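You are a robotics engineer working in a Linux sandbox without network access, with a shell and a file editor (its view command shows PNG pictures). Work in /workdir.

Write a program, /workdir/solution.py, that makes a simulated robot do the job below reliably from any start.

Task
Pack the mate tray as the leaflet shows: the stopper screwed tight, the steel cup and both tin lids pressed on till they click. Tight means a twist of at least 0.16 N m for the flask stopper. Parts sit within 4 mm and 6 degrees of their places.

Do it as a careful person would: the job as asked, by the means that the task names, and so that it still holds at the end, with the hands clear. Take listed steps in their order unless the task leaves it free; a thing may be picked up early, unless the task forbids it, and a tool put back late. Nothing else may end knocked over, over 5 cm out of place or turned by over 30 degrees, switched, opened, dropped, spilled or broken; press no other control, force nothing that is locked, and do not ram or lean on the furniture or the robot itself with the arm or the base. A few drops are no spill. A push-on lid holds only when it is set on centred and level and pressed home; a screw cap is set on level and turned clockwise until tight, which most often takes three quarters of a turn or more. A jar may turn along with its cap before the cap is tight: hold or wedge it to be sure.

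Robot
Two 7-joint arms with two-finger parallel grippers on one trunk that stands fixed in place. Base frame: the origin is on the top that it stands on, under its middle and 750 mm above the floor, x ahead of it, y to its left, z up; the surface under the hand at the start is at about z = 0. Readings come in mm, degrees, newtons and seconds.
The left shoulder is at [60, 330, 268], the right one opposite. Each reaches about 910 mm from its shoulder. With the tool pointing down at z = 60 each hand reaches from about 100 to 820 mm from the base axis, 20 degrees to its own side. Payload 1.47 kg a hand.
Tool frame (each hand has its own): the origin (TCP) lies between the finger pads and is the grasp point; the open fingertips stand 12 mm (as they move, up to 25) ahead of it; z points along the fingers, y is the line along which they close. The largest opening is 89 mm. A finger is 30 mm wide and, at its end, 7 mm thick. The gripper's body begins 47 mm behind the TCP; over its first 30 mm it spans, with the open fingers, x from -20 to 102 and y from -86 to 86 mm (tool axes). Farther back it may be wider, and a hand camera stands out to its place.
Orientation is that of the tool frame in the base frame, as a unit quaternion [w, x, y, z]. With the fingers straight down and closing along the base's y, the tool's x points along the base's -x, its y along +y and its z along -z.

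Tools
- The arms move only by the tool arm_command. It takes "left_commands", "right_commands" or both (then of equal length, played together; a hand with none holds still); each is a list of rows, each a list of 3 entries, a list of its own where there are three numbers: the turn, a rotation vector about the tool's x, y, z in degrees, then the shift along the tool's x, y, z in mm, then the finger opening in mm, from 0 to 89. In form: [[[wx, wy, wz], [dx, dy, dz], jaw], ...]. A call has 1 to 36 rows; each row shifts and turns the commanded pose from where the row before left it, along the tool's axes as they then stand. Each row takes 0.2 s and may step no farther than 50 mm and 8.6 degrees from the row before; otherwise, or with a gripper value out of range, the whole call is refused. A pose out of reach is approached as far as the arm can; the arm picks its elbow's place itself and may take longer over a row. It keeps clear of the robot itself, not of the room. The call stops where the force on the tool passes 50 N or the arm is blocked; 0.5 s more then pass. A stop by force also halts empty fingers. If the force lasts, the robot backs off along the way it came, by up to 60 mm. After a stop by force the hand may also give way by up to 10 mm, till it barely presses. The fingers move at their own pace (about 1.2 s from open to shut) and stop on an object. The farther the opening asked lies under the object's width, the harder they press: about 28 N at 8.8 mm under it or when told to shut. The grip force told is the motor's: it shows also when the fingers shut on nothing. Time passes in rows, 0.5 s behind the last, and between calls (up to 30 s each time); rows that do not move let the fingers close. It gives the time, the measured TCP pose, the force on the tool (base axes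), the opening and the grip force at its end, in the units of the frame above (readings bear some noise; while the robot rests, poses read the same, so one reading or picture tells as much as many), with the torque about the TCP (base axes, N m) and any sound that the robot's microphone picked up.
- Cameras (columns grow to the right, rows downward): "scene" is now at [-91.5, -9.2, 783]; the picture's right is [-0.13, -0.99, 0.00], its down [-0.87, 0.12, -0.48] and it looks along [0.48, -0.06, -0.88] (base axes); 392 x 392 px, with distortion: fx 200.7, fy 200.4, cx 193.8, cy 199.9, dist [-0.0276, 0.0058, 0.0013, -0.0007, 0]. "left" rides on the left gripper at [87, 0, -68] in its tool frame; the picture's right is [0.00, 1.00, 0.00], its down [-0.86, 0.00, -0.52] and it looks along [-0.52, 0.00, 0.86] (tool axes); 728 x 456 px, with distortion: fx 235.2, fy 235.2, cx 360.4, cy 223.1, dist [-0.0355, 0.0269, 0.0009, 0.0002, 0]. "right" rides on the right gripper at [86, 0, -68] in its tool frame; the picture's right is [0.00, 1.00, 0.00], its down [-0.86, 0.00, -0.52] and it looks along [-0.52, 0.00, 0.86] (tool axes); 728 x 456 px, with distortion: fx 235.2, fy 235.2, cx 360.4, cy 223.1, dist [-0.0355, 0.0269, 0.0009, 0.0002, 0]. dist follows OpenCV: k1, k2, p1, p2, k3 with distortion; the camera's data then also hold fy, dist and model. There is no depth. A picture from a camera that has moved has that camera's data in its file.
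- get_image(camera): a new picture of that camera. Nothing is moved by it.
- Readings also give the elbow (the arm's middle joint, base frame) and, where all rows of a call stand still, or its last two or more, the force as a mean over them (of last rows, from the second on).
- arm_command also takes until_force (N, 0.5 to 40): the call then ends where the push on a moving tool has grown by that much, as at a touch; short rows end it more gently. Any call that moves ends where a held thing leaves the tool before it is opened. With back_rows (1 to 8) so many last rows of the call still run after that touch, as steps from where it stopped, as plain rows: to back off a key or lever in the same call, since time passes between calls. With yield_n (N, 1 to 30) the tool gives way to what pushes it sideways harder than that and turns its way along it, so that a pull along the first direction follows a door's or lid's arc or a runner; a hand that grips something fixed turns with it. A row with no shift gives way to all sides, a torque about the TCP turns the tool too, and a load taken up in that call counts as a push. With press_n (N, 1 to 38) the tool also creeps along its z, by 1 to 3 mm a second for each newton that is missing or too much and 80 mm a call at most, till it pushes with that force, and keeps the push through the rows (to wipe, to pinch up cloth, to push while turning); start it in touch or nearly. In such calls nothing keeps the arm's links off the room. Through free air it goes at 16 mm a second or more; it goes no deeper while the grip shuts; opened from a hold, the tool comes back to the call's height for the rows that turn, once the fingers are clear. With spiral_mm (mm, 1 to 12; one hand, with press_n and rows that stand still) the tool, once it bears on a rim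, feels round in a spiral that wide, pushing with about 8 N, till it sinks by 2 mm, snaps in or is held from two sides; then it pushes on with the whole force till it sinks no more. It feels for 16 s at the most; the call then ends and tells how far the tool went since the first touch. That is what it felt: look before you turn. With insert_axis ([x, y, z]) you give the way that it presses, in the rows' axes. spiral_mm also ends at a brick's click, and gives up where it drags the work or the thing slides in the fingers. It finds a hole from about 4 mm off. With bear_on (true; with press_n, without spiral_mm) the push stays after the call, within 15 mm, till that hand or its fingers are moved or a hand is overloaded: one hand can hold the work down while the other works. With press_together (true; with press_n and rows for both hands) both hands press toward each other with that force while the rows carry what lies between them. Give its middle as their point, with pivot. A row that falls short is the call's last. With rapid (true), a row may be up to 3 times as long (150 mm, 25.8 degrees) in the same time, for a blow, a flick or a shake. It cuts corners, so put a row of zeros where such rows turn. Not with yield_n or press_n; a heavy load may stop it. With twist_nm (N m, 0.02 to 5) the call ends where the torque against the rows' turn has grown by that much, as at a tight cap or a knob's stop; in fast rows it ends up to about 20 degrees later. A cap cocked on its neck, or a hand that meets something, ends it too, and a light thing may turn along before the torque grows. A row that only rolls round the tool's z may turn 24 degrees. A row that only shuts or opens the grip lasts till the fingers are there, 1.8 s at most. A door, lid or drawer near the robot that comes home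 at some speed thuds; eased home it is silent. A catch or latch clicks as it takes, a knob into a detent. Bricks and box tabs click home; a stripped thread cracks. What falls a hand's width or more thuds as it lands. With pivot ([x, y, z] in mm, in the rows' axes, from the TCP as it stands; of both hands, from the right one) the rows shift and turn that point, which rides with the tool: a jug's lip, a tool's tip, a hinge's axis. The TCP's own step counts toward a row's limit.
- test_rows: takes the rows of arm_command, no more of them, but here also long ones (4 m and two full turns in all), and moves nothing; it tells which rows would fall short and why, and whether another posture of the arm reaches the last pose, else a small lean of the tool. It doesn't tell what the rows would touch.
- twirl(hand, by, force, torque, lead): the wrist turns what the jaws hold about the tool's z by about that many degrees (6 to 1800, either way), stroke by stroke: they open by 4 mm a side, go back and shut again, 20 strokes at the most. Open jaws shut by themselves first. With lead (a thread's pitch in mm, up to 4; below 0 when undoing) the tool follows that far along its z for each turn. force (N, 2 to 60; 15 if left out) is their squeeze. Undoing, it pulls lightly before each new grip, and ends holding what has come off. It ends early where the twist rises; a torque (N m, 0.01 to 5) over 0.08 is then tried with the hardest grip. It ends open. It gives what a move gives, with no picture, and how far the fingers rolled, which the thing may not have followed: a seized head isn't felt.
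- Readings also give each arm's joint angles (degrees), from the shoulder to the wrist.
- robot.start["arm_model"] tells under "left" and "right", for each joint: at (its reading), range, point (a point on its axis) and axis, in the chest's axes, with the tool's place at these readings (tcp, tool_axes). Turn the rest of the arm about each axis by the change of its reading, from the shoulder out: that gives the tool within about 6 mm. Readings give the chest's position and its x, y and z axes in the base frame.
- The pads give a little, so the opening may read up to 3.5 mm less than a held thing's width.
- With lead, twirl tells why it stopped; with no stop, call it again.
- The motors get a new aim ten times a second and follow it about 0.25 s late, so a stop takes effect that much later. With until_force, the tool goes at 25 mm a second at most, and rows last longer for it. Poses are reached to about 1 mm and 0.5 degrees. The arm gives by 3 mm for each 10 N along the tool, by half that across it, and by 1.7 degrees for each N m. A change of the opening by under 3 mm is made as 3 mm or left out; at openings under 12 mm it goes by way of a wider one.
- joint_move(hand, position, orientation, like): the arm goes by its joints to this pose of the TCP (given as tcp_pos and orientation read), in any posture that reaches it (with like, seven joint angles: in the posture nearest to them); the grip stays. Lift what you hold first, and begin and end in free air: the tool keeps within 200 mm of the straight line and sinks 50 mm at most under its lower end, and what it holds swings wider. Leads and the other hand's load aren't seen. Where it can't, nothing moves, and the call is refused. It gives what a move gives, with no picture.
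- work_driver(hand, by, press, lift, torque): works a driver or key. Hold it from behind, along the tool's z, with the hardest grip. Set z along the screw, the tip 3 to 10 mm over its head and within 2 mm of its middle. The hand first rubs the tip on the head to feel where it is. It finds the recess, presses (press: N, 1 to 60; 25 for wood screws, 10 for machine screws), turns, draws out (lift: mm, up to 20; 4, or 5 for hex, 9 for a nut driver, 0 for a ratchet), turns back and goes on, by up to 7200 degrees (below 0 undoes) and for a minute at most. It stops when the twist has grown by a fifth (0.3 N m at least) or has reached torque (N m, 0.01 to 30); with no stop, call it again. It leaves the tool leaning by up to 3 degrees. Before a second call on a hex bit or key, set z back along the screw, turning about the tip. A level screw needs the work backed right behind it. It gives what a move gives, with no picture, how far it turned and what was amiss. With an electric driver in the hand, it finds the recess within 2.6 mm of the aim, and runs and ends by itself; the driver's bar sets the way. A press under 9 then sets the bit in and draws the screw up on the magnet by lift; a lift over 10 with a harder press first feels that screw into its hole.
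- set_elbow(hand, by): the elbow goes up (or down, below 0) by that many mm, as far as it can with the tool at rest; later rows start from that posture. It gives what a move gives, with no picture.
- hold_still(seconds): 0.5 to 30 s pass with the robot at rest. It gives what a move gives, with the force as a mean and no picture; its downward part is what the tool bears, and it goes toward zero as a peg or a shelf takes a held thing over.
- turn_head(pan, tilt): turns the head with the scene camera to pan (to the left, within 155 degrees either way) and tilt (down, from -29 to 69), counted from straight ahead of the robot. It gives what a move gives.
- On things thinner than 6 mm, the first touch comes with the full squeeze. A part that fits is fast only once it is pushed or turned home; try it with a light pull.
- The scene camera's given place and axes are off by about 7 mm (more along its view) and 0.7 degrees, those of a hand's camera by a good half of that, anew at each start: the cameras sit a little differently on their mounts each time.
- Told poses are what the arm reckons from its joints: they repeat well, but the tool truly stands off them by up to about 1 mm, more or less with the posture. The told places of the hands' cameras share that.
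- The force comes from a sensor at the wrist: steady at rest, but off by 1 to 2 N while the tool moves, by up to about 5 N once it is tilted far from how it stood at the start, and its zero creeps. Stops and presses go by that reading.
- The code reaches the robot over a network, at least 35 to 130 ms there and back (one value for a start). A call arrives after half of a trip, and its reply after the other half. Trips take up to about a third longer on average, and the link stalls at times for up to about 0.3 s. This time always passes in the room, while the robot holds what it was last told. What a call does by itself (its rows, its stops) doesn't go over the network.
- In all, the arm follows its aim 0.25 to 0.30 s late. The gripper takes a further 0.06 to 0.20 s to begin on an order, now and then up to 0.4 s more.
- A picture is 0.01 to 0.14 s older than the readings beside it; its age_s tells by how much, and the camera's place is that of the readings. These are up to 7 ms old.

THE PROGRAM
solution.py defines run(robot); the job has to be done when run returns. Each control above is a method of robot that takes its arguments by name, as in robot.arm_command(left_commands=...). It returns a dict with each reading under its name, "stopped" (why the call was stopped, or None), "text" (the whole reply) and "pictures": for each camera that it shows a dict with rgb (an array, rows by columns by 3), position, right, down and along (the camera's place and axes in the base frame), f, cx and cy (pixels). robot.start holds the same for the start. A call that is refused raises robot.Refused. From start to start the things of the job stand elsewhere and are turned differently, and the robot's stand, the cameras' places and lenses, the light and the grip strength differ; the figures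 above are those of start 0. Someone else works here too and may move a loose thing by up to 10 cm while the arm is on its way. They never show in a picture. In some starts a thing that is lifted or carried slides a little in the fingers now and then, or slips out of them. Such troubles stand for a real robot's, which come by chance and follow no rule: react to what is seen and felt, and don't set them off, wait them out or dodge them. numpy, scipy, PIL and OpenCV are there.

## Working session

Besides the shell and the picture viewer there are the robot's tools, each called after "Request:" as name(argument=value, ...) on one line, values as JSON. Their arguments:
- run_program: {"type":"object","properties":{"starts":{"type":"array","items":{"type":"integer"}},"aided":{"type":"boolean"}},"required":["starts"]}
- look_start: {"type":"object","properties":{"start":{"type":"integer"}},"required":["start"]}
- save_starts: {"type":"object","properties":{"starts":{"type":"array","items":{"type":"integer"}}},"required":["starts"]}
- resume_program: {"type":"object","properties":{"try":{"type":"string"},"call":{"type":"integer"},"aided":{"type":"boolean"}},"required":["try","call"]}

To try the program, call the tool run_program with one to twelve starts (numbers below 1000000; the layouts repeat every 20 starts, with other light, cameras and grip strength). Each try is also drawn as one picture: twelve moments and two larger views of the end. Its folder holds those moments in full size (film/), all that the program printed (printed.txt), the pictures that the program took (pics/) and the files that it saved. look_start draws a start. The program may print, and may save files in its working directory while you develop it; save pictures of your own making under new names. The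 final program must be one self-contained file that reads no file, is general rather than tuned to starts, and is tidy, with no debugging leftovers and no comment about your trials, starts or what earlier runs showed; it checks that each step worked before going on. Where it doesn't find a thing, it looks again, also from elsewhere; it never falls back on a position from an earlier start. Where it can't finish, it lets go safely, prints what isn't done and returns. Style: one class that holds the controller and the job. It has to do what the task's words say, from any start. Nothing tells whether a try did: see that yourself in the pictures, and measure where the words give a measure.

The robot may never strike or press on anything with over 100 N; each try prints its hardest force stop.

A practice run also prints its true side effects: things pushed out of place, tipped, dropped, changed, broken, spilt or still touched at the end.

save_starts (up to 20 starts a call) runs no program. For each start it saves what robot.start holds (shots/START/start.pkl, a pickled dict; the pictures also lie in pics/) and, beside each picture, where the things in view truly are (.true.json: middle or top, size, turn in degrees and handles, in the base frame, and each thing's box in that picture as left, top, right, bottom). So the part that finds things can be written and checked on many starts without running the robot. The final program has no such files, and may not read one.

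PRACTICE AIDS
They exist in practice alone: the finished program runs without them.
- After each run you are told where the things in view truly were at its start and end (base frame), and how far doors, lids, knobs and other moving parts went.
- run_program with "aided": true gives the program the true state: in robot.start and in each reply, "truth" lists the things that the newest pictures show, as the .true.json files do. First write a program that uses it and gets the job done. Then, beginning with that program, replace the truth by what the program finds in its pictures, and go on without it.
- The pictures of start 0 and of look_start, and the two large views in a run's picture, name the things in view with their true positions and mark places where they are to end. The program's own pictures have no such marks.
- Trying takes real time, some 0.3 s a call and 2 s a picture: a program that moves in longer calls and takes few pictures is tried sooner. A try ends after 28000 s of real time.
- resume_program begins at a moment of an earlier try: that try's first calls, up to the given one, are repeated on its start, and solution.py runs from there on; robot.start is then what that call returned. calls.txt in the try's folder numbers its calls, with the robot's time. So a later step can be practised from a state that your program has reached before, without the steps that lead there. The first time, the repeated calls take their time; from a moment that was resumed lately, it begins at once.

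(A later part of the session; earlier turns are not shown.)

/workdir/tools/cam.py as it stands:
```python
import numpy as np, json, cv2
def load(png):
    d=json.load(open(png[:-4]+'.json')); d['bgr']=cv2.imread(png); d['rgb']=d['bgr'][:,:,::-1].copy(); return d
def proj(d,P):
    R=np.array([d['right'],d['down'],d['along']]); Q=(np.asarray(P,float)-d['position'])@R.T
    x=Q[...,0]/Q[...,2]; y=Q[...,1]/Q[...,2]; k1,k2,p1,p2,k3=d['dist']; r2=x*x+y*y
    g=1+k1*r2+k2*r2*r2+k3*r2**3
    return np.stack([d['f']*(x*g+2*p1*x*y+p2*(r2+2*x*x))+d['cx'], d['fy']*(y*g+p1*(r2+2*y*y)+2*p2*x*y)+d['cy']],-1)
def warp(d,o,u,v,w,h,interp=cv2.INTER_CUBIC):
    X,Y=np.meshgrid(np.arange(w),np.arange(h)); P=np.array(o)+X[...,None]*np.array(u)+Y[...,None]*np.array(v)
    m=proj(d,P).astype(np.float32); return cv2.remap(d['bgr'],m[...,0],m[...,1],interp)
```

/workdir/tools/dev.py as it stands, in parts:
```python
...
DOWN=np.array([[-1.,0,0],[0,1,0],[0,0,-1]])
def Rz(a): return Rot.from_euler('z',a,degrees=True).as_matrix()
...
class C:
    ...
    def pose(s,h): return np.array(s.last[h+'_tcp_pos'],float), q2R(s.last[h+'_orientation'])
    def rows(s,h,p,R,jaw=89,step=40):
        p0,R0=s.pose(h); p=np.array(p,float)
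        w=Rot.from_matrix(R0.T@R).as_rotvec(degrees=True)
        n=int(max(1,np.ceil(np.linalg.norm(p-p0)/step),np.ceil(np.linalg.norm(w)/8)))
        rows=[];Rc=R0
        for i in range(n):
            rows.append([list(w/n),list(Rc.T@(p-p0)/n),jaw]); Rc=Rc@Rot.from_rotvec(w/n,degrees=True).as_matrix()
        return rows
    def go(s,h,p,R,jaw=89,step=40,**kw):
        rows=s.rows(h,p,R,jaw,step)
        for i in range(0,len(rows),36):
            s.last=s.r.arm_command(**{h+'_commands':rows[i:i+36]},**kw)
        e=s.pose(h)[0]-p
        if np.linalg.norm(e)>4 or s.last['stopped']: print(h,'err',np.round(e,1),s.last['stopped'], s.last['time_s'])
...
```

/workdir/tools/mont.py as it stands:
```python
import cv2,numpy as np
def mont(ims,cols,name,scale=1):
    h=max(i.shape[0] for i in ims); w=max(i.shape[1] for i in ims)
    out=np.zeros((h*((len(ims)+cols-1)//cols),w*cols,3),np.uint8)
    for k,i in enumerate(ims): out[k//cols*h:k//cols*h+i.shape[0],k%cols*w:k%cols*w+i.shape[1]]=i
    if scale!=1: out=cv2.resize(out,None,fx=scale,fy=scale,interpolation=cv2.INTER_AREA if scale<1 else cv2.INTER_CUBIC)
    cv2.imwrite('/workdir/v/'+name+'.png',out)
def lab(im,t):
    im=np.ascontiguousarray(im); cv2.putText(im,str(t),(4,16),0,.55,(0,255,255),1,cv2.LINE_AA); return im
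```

View /workdir/v/a.png

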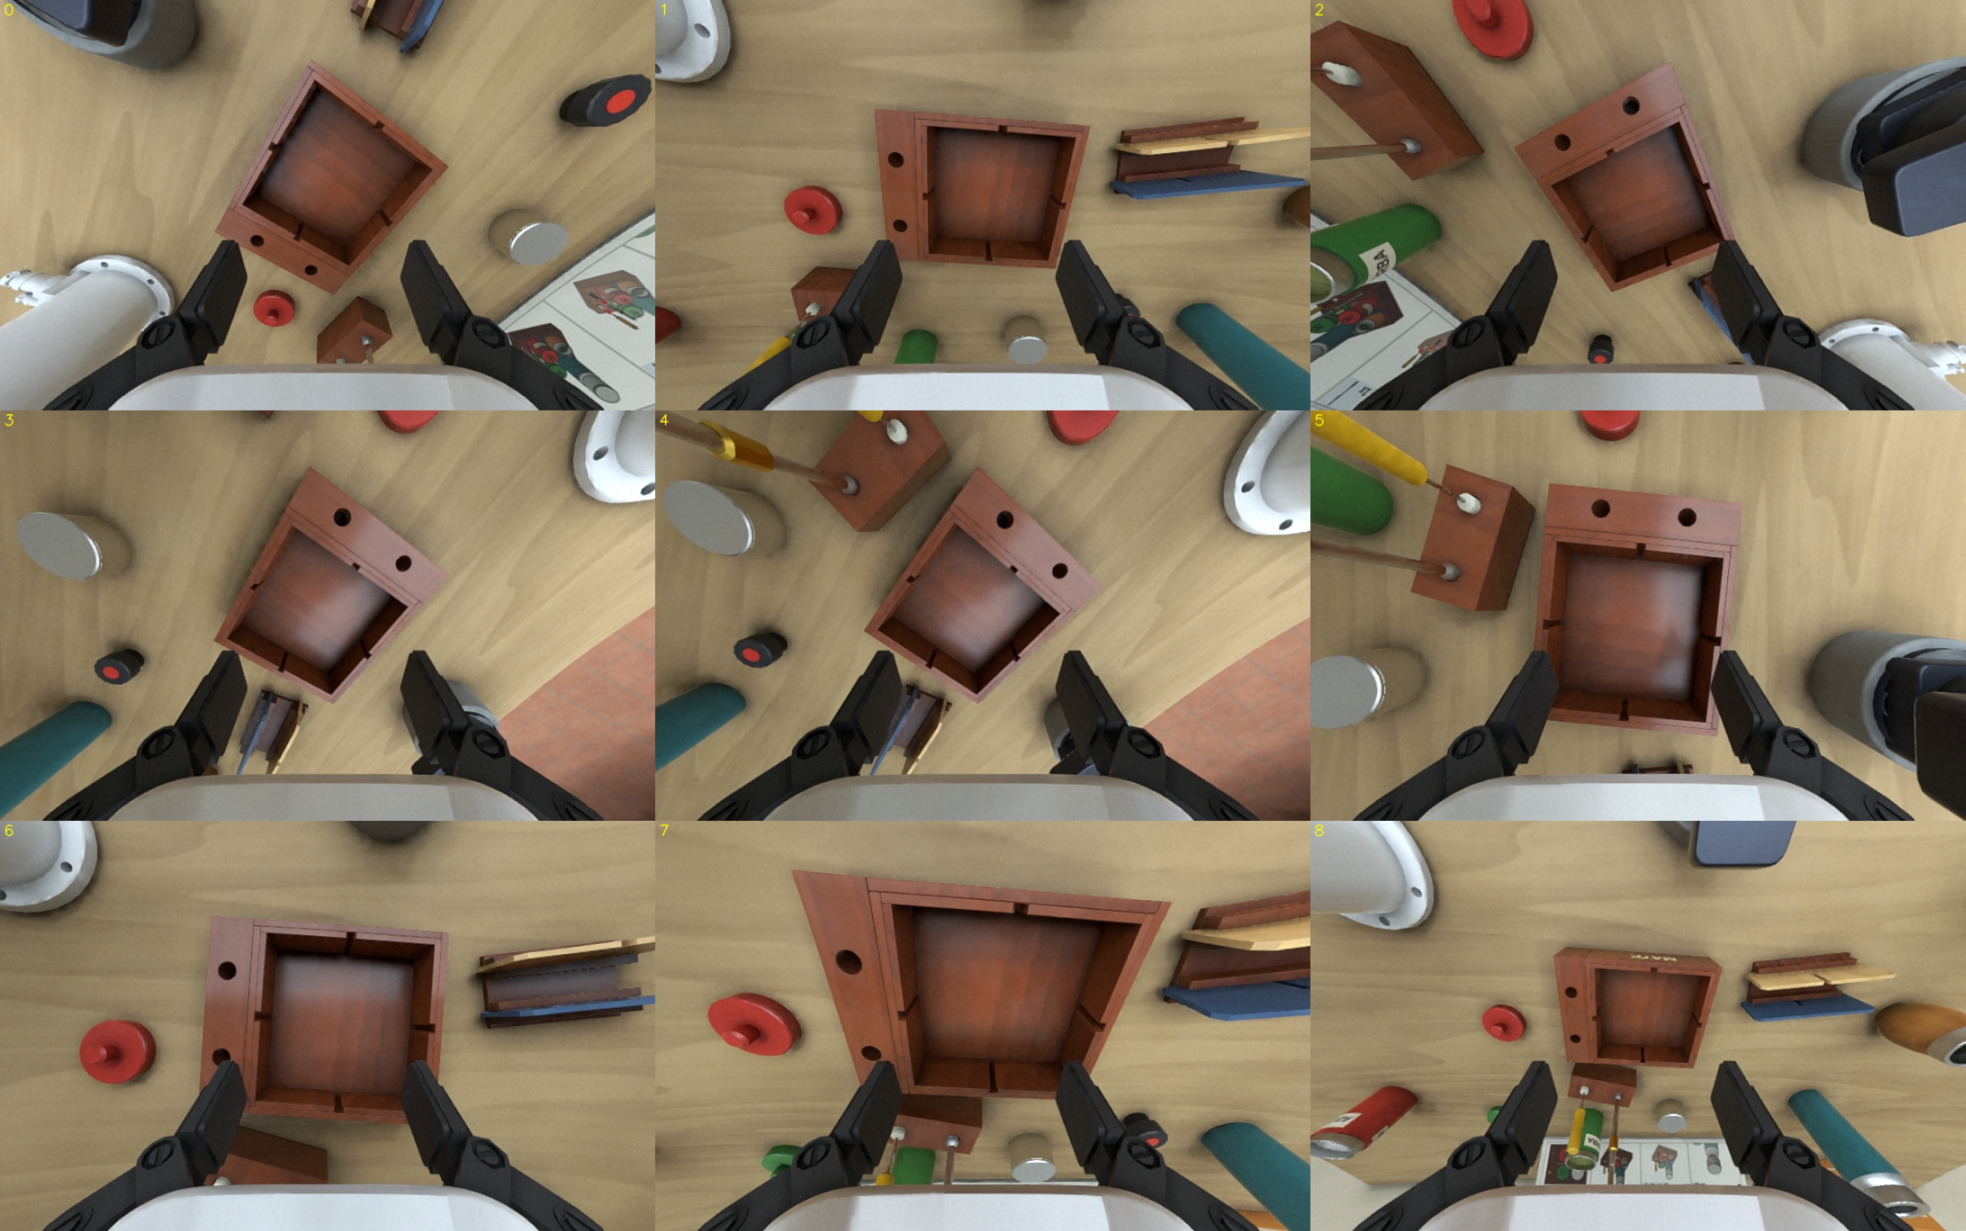

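```bash
cd /workdir; python3 -c "
import sys,pickle; sys.path.insert(0,'tools')
from mont import *
S=pickle.load(open('runs/004_start0/shots.pkl','rb'))
mont([lab(S[i]['rgb'][60:380,200:530,::-1],i) for i in [9,10,13,15,16,18,19,28,29,31,32,34,35,36,30]],5,'a',1.2)
mont([lab(S[i]['rgb'][:,:,::-1],i) for i in [21,24,25,26]],2,'b',1.3)
"
```

```text
(no output)
```

View /workdir/v/a.png

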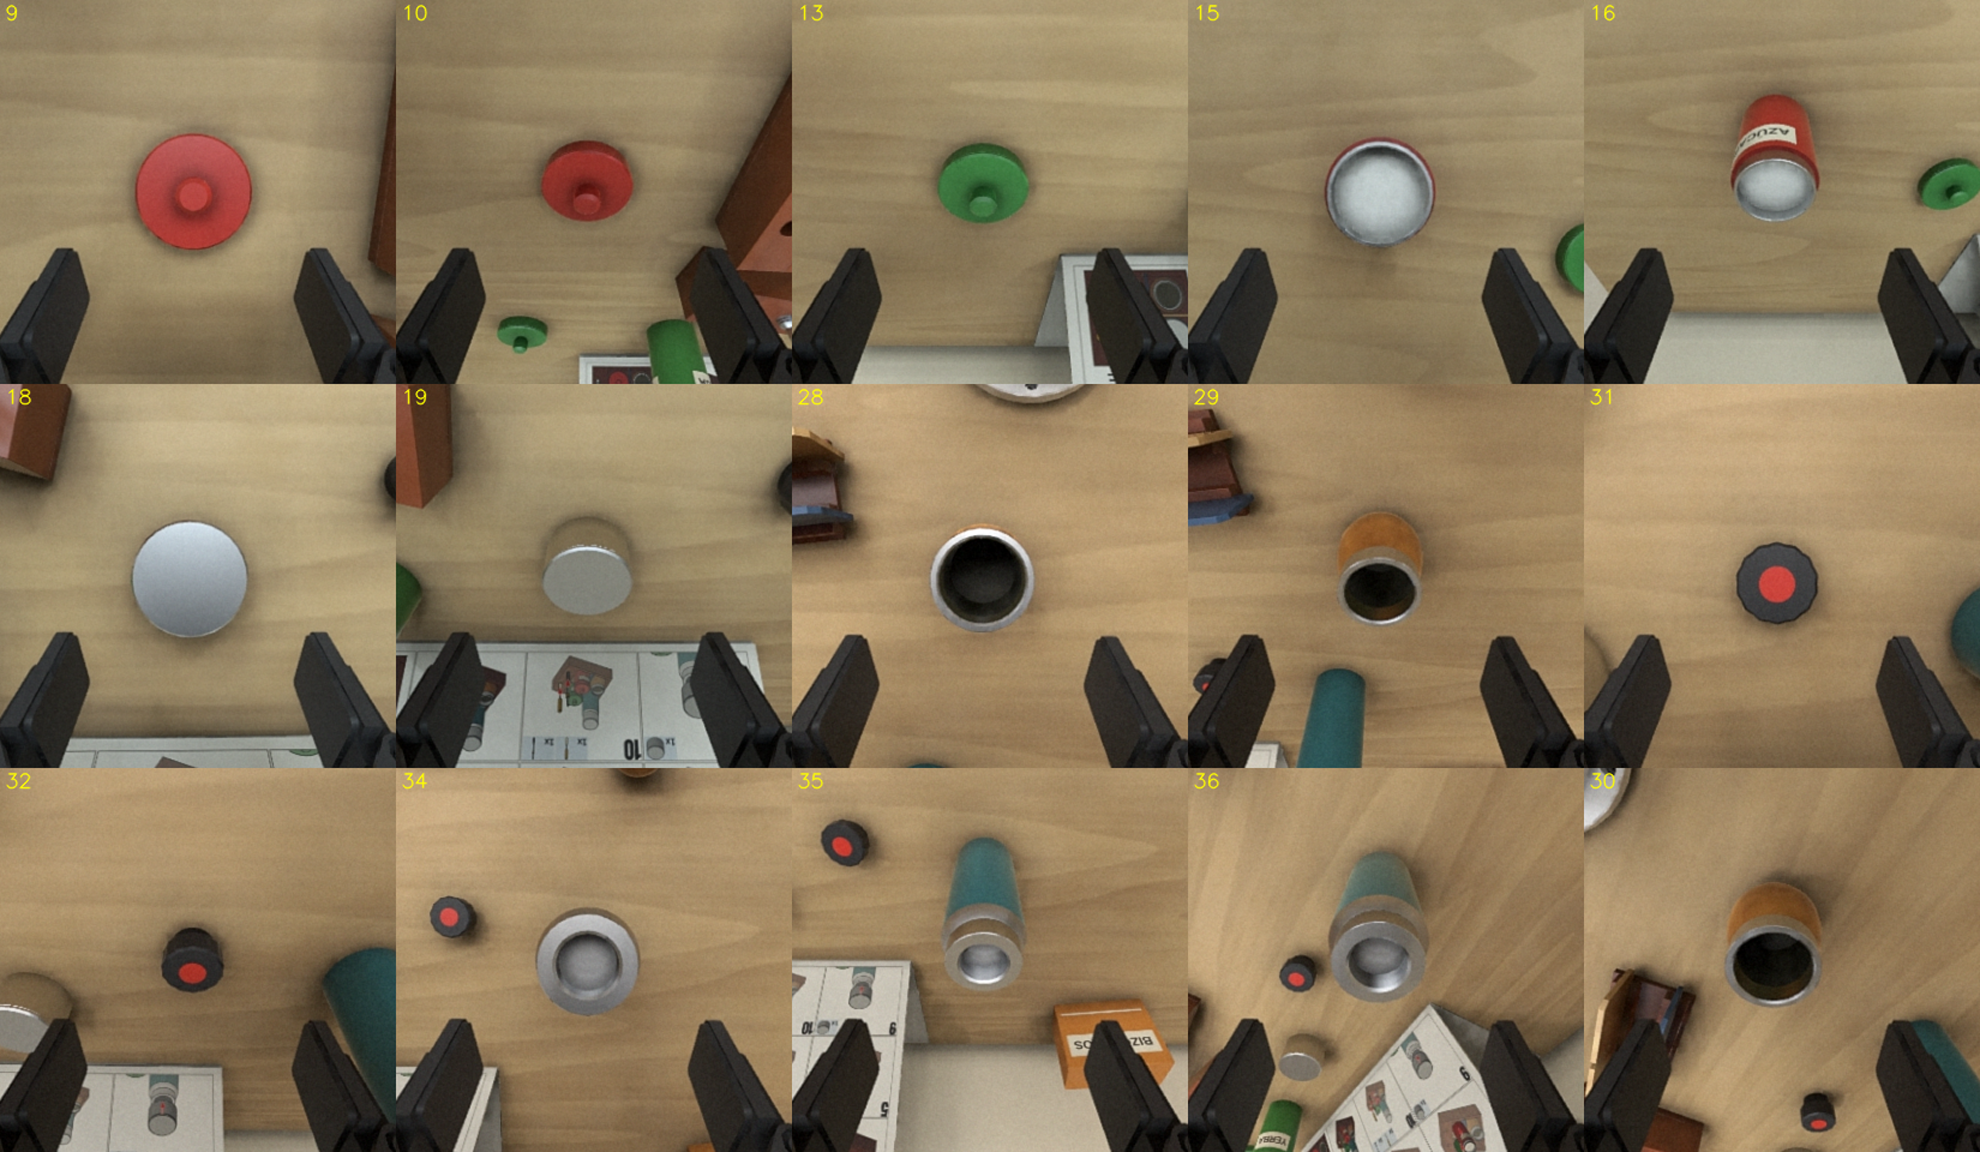

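View /workdir/v/b.png

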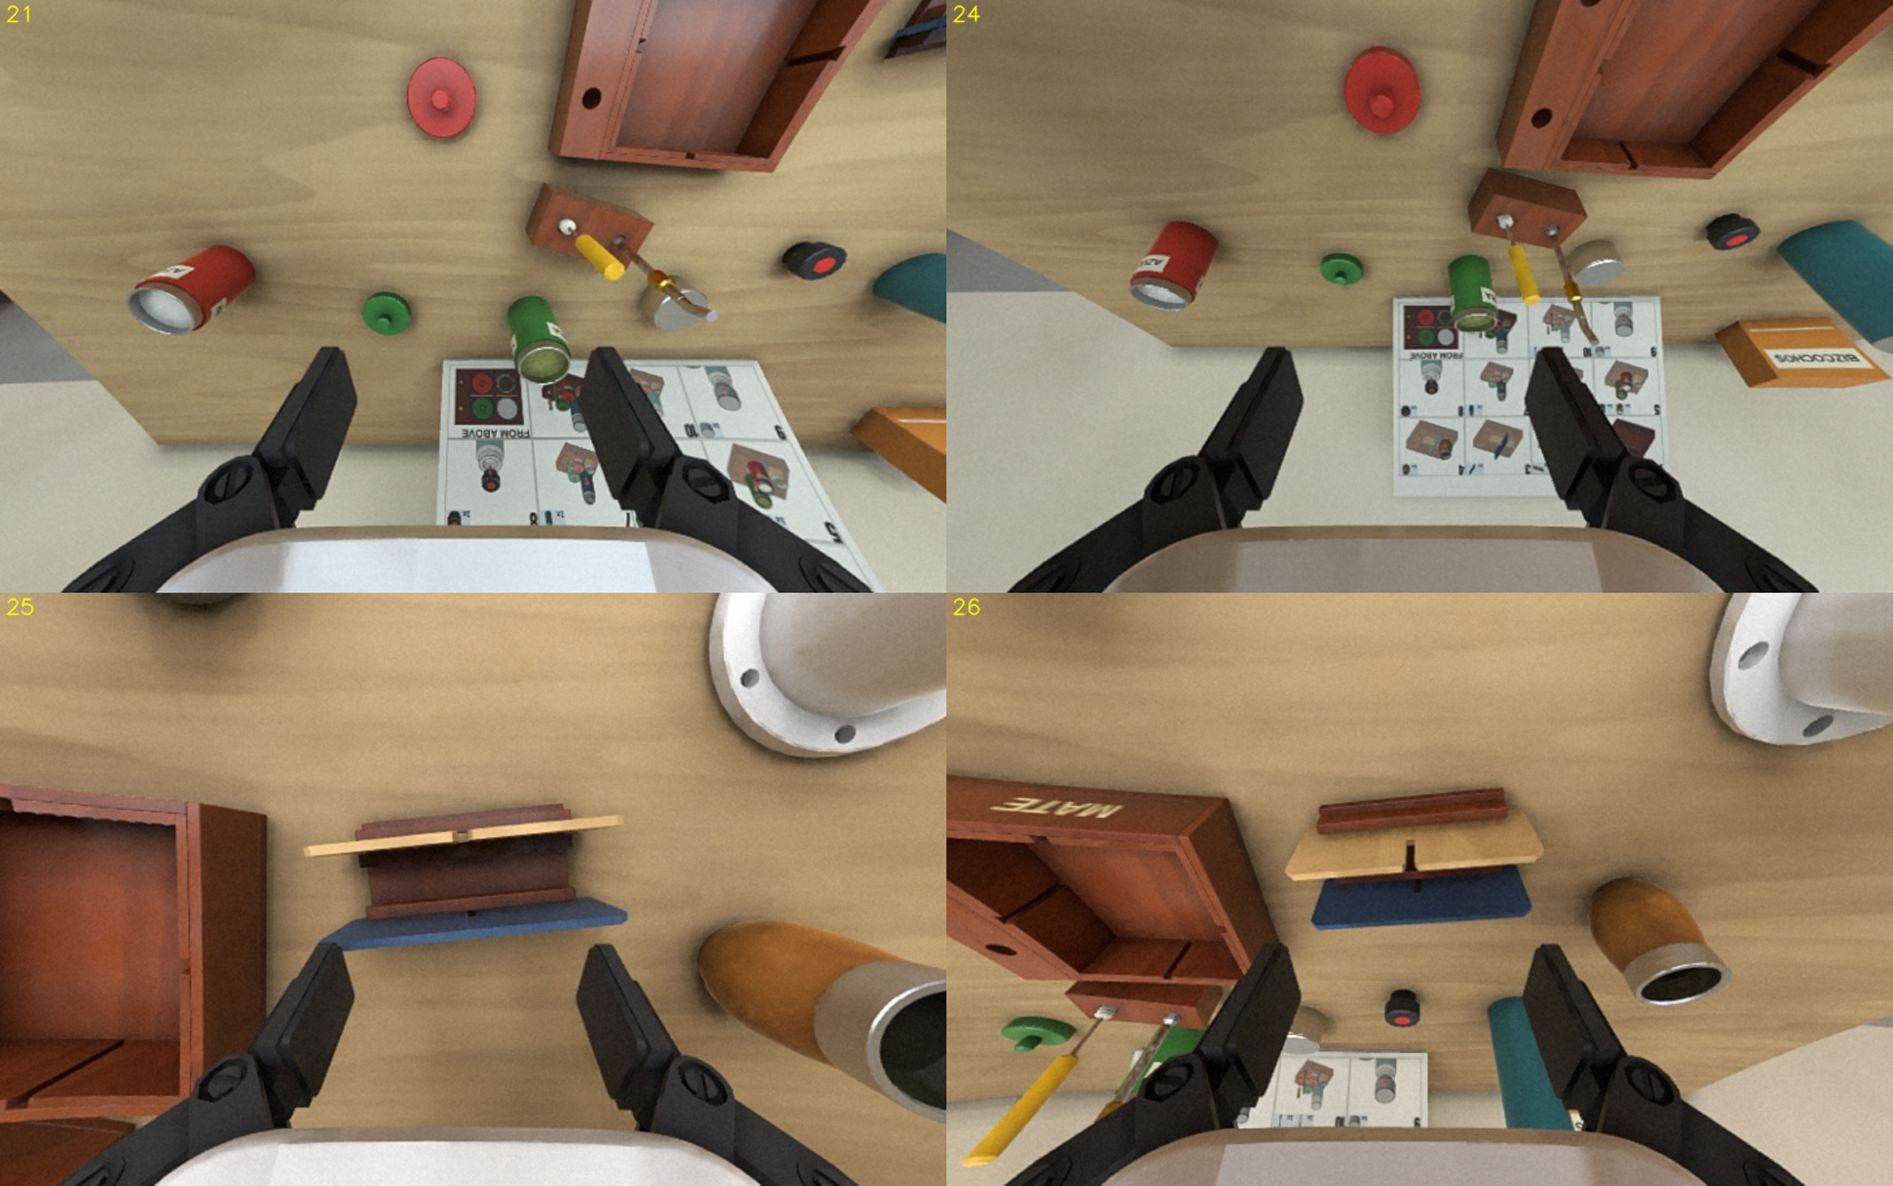

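```bash
cd /workdir; cat > tools/ba.py <<'E'
import sys,pickle; sys.path.insert(0,'/workdir/tools')
from cam import *
from scipy.optimize import least_squares
from scipy.spatial.transform import Rotation as Rot
def corrected(d,m):
    R=np.array([d['right'],d['down'],d['along']]).T; U,_,V=np.linalg.svd(R); R=U@V
    e=dict(d); e['position']=np.array(d['position'])+R@m[:3]; R=R@Rot.from_rotvec(m[3:6],degrees=True).as_matrix()
    e['right'],e['down'],e['along']=R.T; e['bgr']=np.ascontiguousarray(d['rgb'][:,:,::-1]); return e
def norm(d,uv):
    K=np.array([[d['f'],0,d['cx']],[0,d['fy'],d['cy']],[0,0,1]])
    x=cv2.undistortPointsIter(uv.reshape(-1,1,2).astype(float),K,np.array(d['dist'],float),None,None,(3,50,1e-9)).reshape(-1,2)
    v=np.c_[x,np.ones(len(x))]; return v/np.linalg.norm(v,axis=1)[:,None]
def calib(S):
    sift=cv2.SIFT_create(contrastThreshold=0.01); F=[]
    for d in S:
        g=cv2.cvtColor(d['rgb'],cv2.COLOR_RGB2GRAY); m=np.full(g.shape,255,np.uint8); m[395:]=0; m[255:,150:290]=0; m[255:,430:580]=0; m[330:,:]=0
        k,de=sift.detectAndCompute(g,m); F.append((norm(d,np.array([a.pt for a in k])),de))
    def res(m,pairs):
        C=[corrected(d,m) for d in S]; out=[]
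        for i,j,a,b in pairs:
            Ri,Rj=[np.array([C[k]['right'],C[k]['down'],C[k]['along']]) for k in (i,j)]
            u=a@Ri; v=b@Rj; t=C[j]['position']-C[i]['position']; t/=np.linalg.norm(t)
            out.append(235*np.einsum('ij,ij->i',np.cross(u,v),np.tile(t,(len(u),1)))/np.sqrt((np.cross(u,t)**2).sum(1)+(np.cross(v,t)**2).sum(1)))
        return np.concatenate(out) if out else np.zeros(0)
    pairs=[]; bf=cv2.BFMatcher()
    for i in range(len(S)):
        for j in range(i):
            if np.linalg.norm(S[i]['position']-S[j]['position'])<20: continue
            M=[a for a,b in bf.knnMatch(F[i][1],F[j][1],k=2) if a.distance<0.65*b.distance]
            if len(M)<5: continue
            a=F[i][0][[m.queryIdx for m in M]]; b=F[j][0][[m.trainIdx for m in M]]
            r=res(np.zeros(6),[(i,j,a,b)]); k=np.abs(r)<8
            if k.sum()>=5: pairs.append((i,j,a[k],b[k]))
    m=np.zeros(6)
    for fs in (2,0.4): m=least_squares(res,m,args=(pairs,),loss='cauchy',f_scale=fs).x
    r=res(m,pairs); print(len(pairs),len(r),np.round(m,2),np.median(abs(r)),np.median(abs(res(np.zeros(6),pairs))))
    return m
if __name__=='__main__':
    S=pickle.load(open(sys.argv[1]+'/shots.pkl','rb'))
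    M={h:calib([d for d in S if d['hand']==h]) for h in ('right','left') if any(d['hand']==h for d in S)}
    pickle.dump([corrected(d,M[d['hand']]) for d in S],open(sys.argv[1]+'/cal.pkl','wb'))
E
time python3 tools/ba.py runs/004_start0
python3 -c "
import sys,pickle; sys.path.insert(0,'tools')
from mont import *; from cam import *
S=pickle.load(open('runs/004_start0/cal.pkl','rb'))
a=np.radians(-94); u=np.array([np.cos(a),np.sin(a),0]); v=np.array([-np.sin(a),np.cos(a),0]); s=0.2
ims=[]
for i in (1,5,6,7):
    im=warp(S[i],np.array([220,-62,44])-u*96+v*80,u*s,-v*s,960,800)
    for x in range(-90,91,10): cv2.line(im,(int((x+96)/s),0),(int((x+96)/s),12),(0,255,255)); cv2.line(im,(0,int((80-x)/s)),(12,int((80-x)/s)),(0,255,255))
    ims.append(lab(im,i))
mont(ims,2,'a')
"
```

```text
59 574 [ 0.66  0.87 -3.2  -0.01 -0.01  0.03] 0.4963896751984449 0.7532126851337416
8 62 [-0.93 -2.25  7.79 -0.06  0.26 -0.59] 0.7485244278669545 0.9697629295534785
real	0m15.790s
user	0m17.425s
sys	0m0.657s
```

View /workdir/v/a.png

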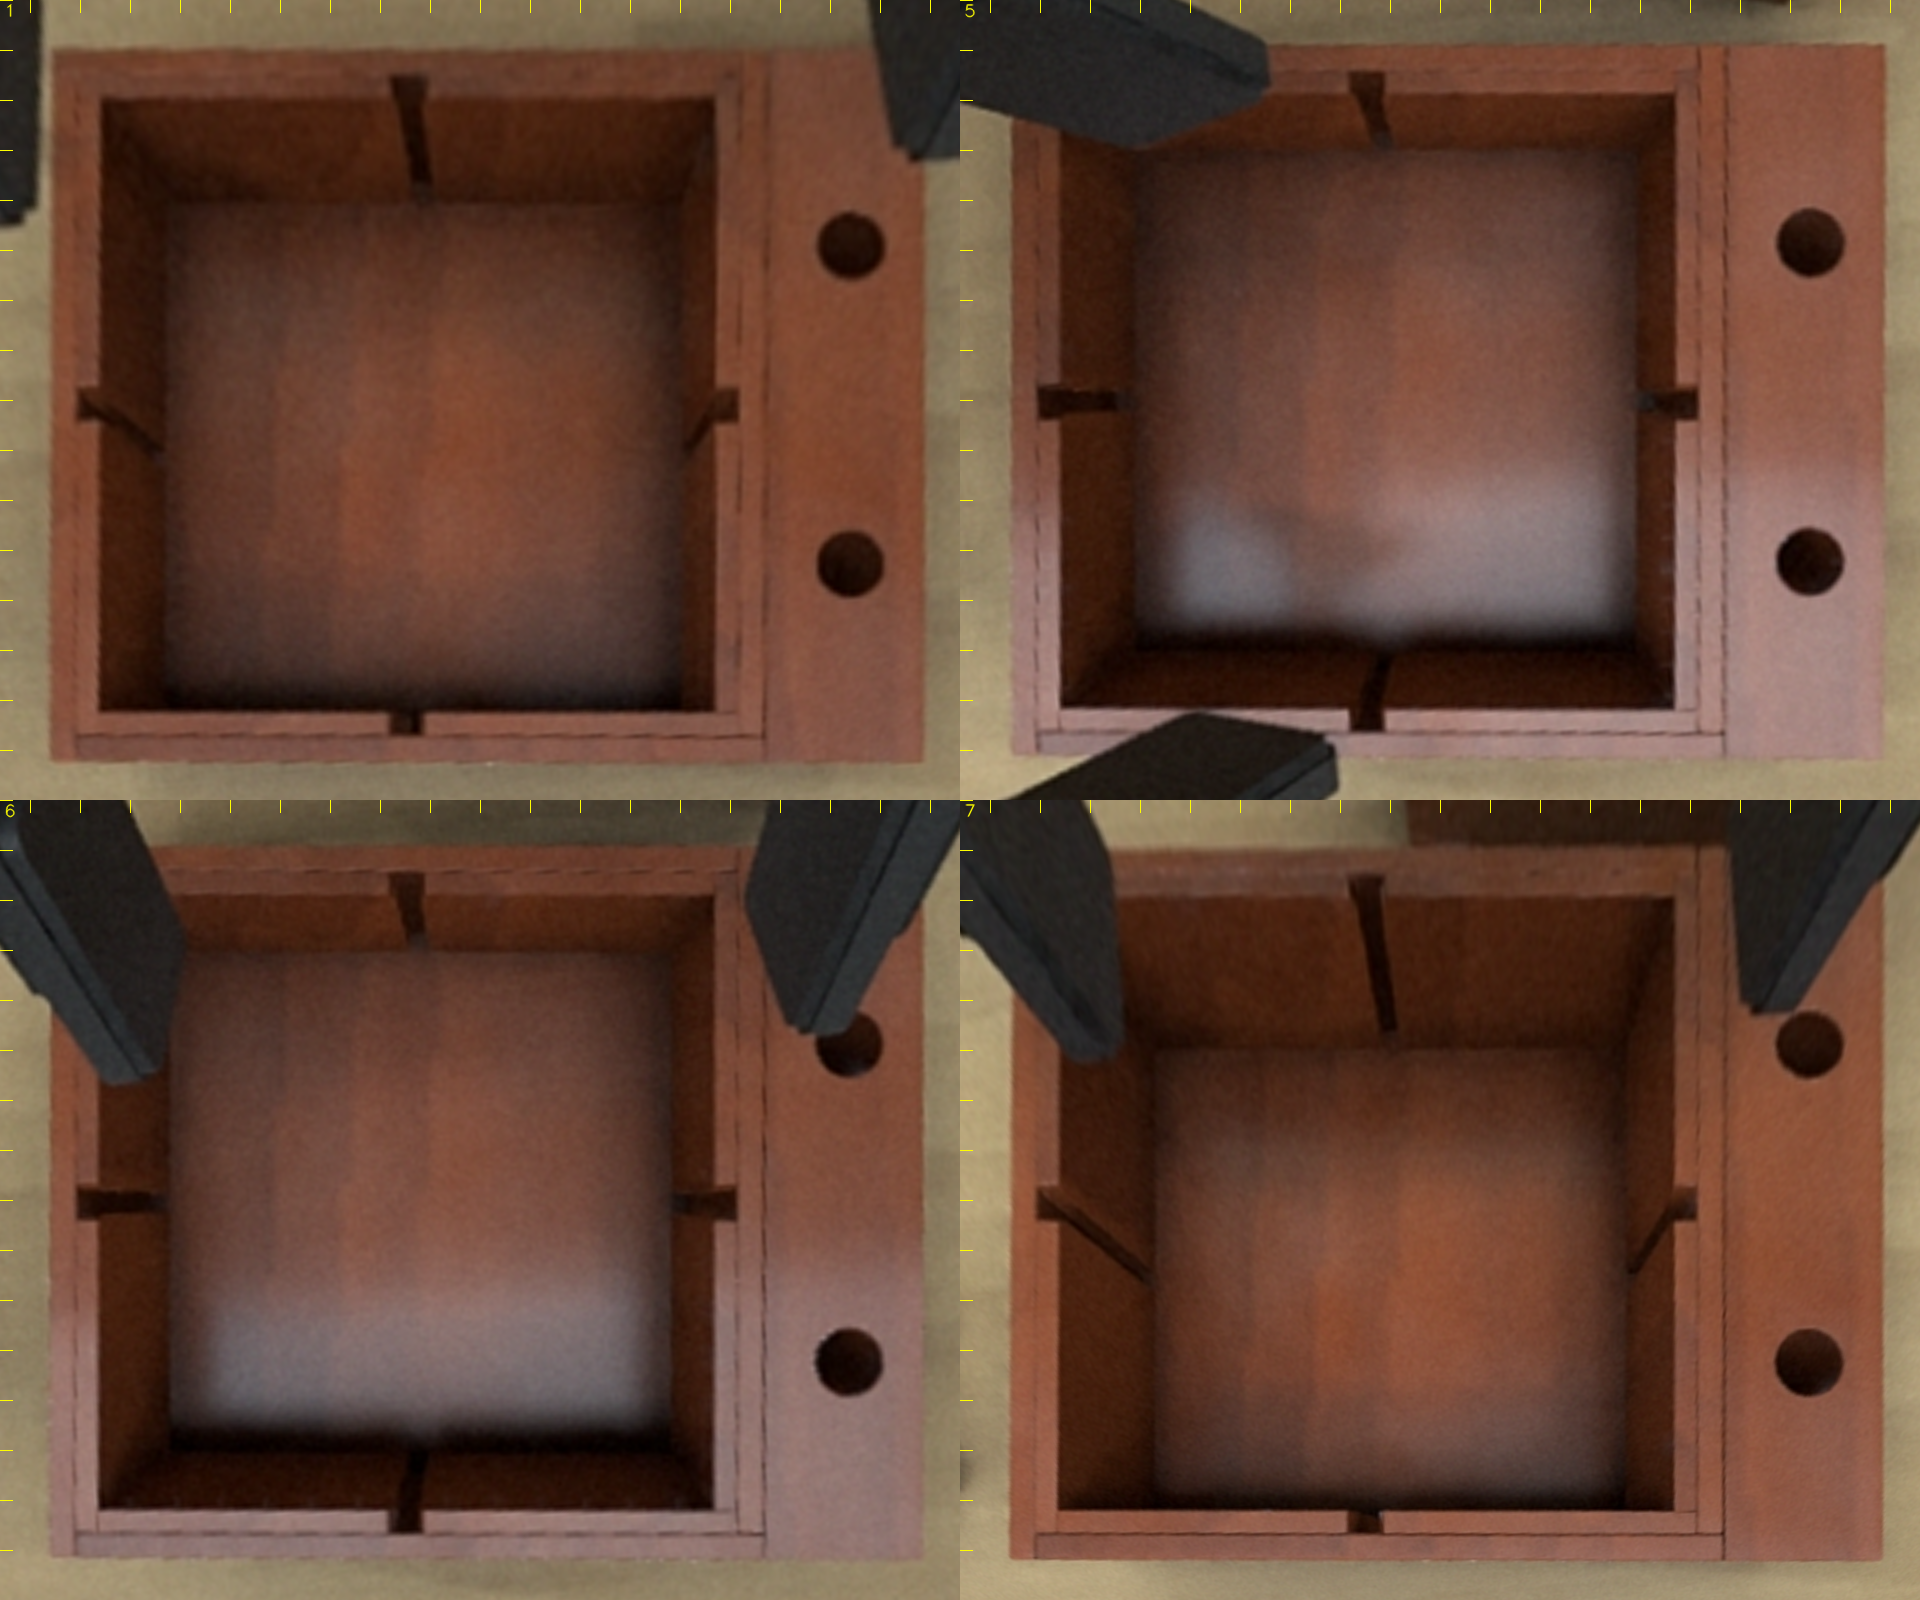

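```bash
cd /workdir; cat > solution.py <<'E'
import sys,time; sys.path.insert(0,'/workdir/tools')
from dev import *
def run(robot):
    c=C(robot); t0=time.time()
    def test(h,p,yaw,tilt=None):
        p0,R0=c.pose(h); y0=np.degrees(np.arctan2(-R0[1,0],-R0[0,0])); rows=[]
        way=[(np.array([300,(p0[1]+p[1])/2,280]),(y0+yaw)/2),(np.array([p[0],p[1],250]),yaw),(np.array(p,float),yaw)]
        if p[1]<-380 and p[0]<200 and h=='right': way.insert(1,(np.array([260,-520,280]),(y0+yaw)/2))
        for q,y in way:
            rows.append([[0,0,-(y-y0)],list(R0.T@(q-p0)),60]); p0=q; y0=y; R0=Rz(y)@DOWN
        r=robot.test_rows(**{h+'_commands':rows})
        return r['text'].replace(' hand would fall short','').replace(' (1 is at the shoulder)','')[:230]
    sh={'right':np.array([60,-330]),'left':np.array([60,330])}
    c.go('left',[300,550,300],Rz(45)@DOWN); c.go('right',[350,-330,300],Rz(-45)@DOWN)
    for p in [(14,-445,30),(54,-648,30),(156,-276,80),(149,-395,30),(159,-245,30),(146,-214,30),(78,-107,30),(107,-7,30),(81,85,30)]:
        d=np.degrees(np.arctan2(p[1]+330,p[0]-60))
        for rel in (-20,-90,-180,-270): print('R',p,rel,test('right',p,d+rel))
    print(time.time()-t0)
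    c.go('right',[300,-600,300],Rz(-90)@DOWN); c.go('left',[350,200,300],Rz(45)@DOWN)
    for p in [(14,-445,30),(156,-276,80),(149,-395,30),(159,-245,30),(165,-412,80),(75,-115,50),(107,-7,30)]:
        d=np.degrees(np.arctan2(p[1]-330,p[0]-60))
        for rel in (20,90,180,270): print('L',p,rel,test('left',p,d+rel))
    print(time.time()-t0); print(c.last['text'])
E
```

```text
(no output)
```

Request:
run_program(starts=[9])

```text
start 9: the program ran to its end; ended at 17 s after 68 calls; force stops 0; side effects: none; picture: runs/005_start9/film.png
truly, at the start (base frame, mm): mate tray middle [271.0, -276.0, 22.0], turned 2.0 degrees; pale divider middle [75.0, -115.0, 29.0], turned -124.0 degrees; blue divider middle [108.0, -137.0, 29.0], turned -124.0 degrees; small gourd middle [289.0, 1.0, 38.0], turned -48.0 degrees; small yerba tin middle [420.0, -322.0, 44.0], turned 21.0 degrees; small sugar tin middle [245.0, -478.0, 44.0], turned -14.0 degrees; small flask middle [331.0, -129.0, 76.0], turned 129.0 degrees; steel straw middle [371.0, -449.0, 86.0], turned -121.0 degrees; straw brush middle [345.0, -496.0, 70.0], turned -121.0 degrees; yerba tin lid middle [54.0, -648.0, 14.0], turned 116.0 degrees; sugar tin lid middle [14.0, -445.0, 14.0], turned -70.0 degrees; flask stopper middle [412.0, -237.0, 14.0], turned 126.0 degrees; steel cup middle [487.0, -2.0, 18.0], turned 82.0 degrees; leaflet middle [588.0, -276.0, 133.0], turned -91.0 degrees; cracker box middle [605.0, 180.0, 53.0], turned -83.0 degrees; drilled block middle [358.0, -473.0, 20.0], turned -121.0 degrees
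truly, at the end (base frame, mm): mate tray middle [271.0, -276.0, 22.0], turned 2.0 degrees; pale divider middle [75.0, -115.0, 29.0], turned -124.0 degrees; blue divider middle [108.0, -137.0, 29.0], turned -124.0 degrees; small gourd middle [289.0, 1.0, 38.0], turned -48.0 degrees; small yerba tin middle [420.0, -322.0, 44.0], turned 21.0 degrees; small sugar tin middle [245.0, -478.0, 44.0], turned -14.0 degrees; small flask middle [331.0, -129.0, 76.0], turned 129.0 degrees; steel straw middle [371.0, -449.0, 86.0], turned -121.0 degrees; straw brush middle [345.0, -496.0, 70.0], turned -121.0 degrees; yerba tin lid middle [54.0, -648.0, 14.0], turned 116.0 degrees; sugar tin lid middle [14.0, -445.0, 14.0], turned -70.0 degrees; flask stopper middle [412.0, -237.0, 14.0], turned 126.0 degrees; steel cup middle [487.0, -2.0, 18.0], turned 82.0 degrees; drilled block middle [358.0, -473.0, 20.0], turned -121.0 degrees; cracker box middle [605.0, 180.0, 53.0], turned -83.0 degrees
 arm; short by 196.0 mm and 53.0 degrees; no clear posture reaches the last pose from here; it does with the tool turned by [-17.0, -24.0, 0.0] degrees about the base axes)
L (165, -412, 80) 20 left: row 1, 2, 3 (row 1: the arm would meet the other arm; short by 39.0 mm and 7.0 degrees; no clear posture reaches the last pose from here)
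L (165, -412, 80) 90 left: row 1, 2, 3 (row 1: the arm would meet the other arm; short by 13.0 mm and 1.0 degrees; no clear posture reaches the last pose from here)
L (165, -412, 80) 180 left: row 1, 2, 3 (row 1: the arm would meet the other arm; short by 61.0 mm and 5.0 degrees; no clear posture reaches the last pose from here)
L (165, -412, 80) 270 left: row 1, 2, 3 (row 1: the arm would meet the other arm; short by 63.0 mm and 15.0 degrees; no clear posture reaches the last pose from here)
L (75, -115, 50) 20 every row is in reach
L (75, -115, 50) 90 every row is in reach
L (75, -115, 50) 180 left: row 3 (row 3: the arm would meet the other arm; short by 200.0 mm and 0.0 degrees; another posture of the arm reaches the last pose)
L (75, -115, 50) 270 every row is in reach
L (107, -7, 30) 20 every row is in reach
L (107, -7, 30) 90 left: row 3 (row 3: the arm would meet the robot's body; short by 56.0 mm and 0.0 degrees; no clear posture reaches the last pose from here; it does with the tool turned by [-12.0, 9.0, 0.0] degrees about the base axes)
L (107, -7, 30) 180 left: row 3 (row 3: the arm would meet the robot's body; short by 26.0 mm and 0.0 degrees; no clear posture reaches the last pose from here; it does with the tool turned by [-4.0, 30.0, 0.0] degrees about the base axes)
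L (107, -7, 30) 270 every row is in reach
30.73866295814514
time_s: 15.7
left_tcp_pos: [351.2, 201.5, 298.9]
left_orientation: [0.001, -0.385, 0.923, 0.0]
left_ft_force: [0.1, 0.0, -0.3]
left_ft_torque: [-0.01, 0.01, 0.0]
left_opening: 88.7
left_gripper_force: 0.0
left_joint angles: [11.3, -32.3, 9.8, 134.3, 5.3, 77.5, -116.3]
left_elbow: [-52.0, 342.9, 542.9]
right_tcp_pos: [300.0, -599.2, 299.3]
right_orientation: [0.001, 0.708, 0.706, 0.001]
right_ft_force: [0.1, 0.0, 0.1]
right_ft_torque: [0.0, 0.02, 0.0]
right_opening: 88.7
right_gripper_force: 0.0
right_joint angles: [-140.0, -66.0, 53.4, 122.8, 49.2, 103.7, 174.2]
right_elbow: [282.2, -197.9, 415.9]
left joints allow a turn about the tool's z of: [140.0, -360.0]
chest position: [0.0, 0.0, 268.0]
chest axes: [[1.0, 0.0, 0.0], [0.0, 1.0, 0.0], [0.0, 0.0, 1.0]]
head pan, tilt: [-36.0, 62.3]
```

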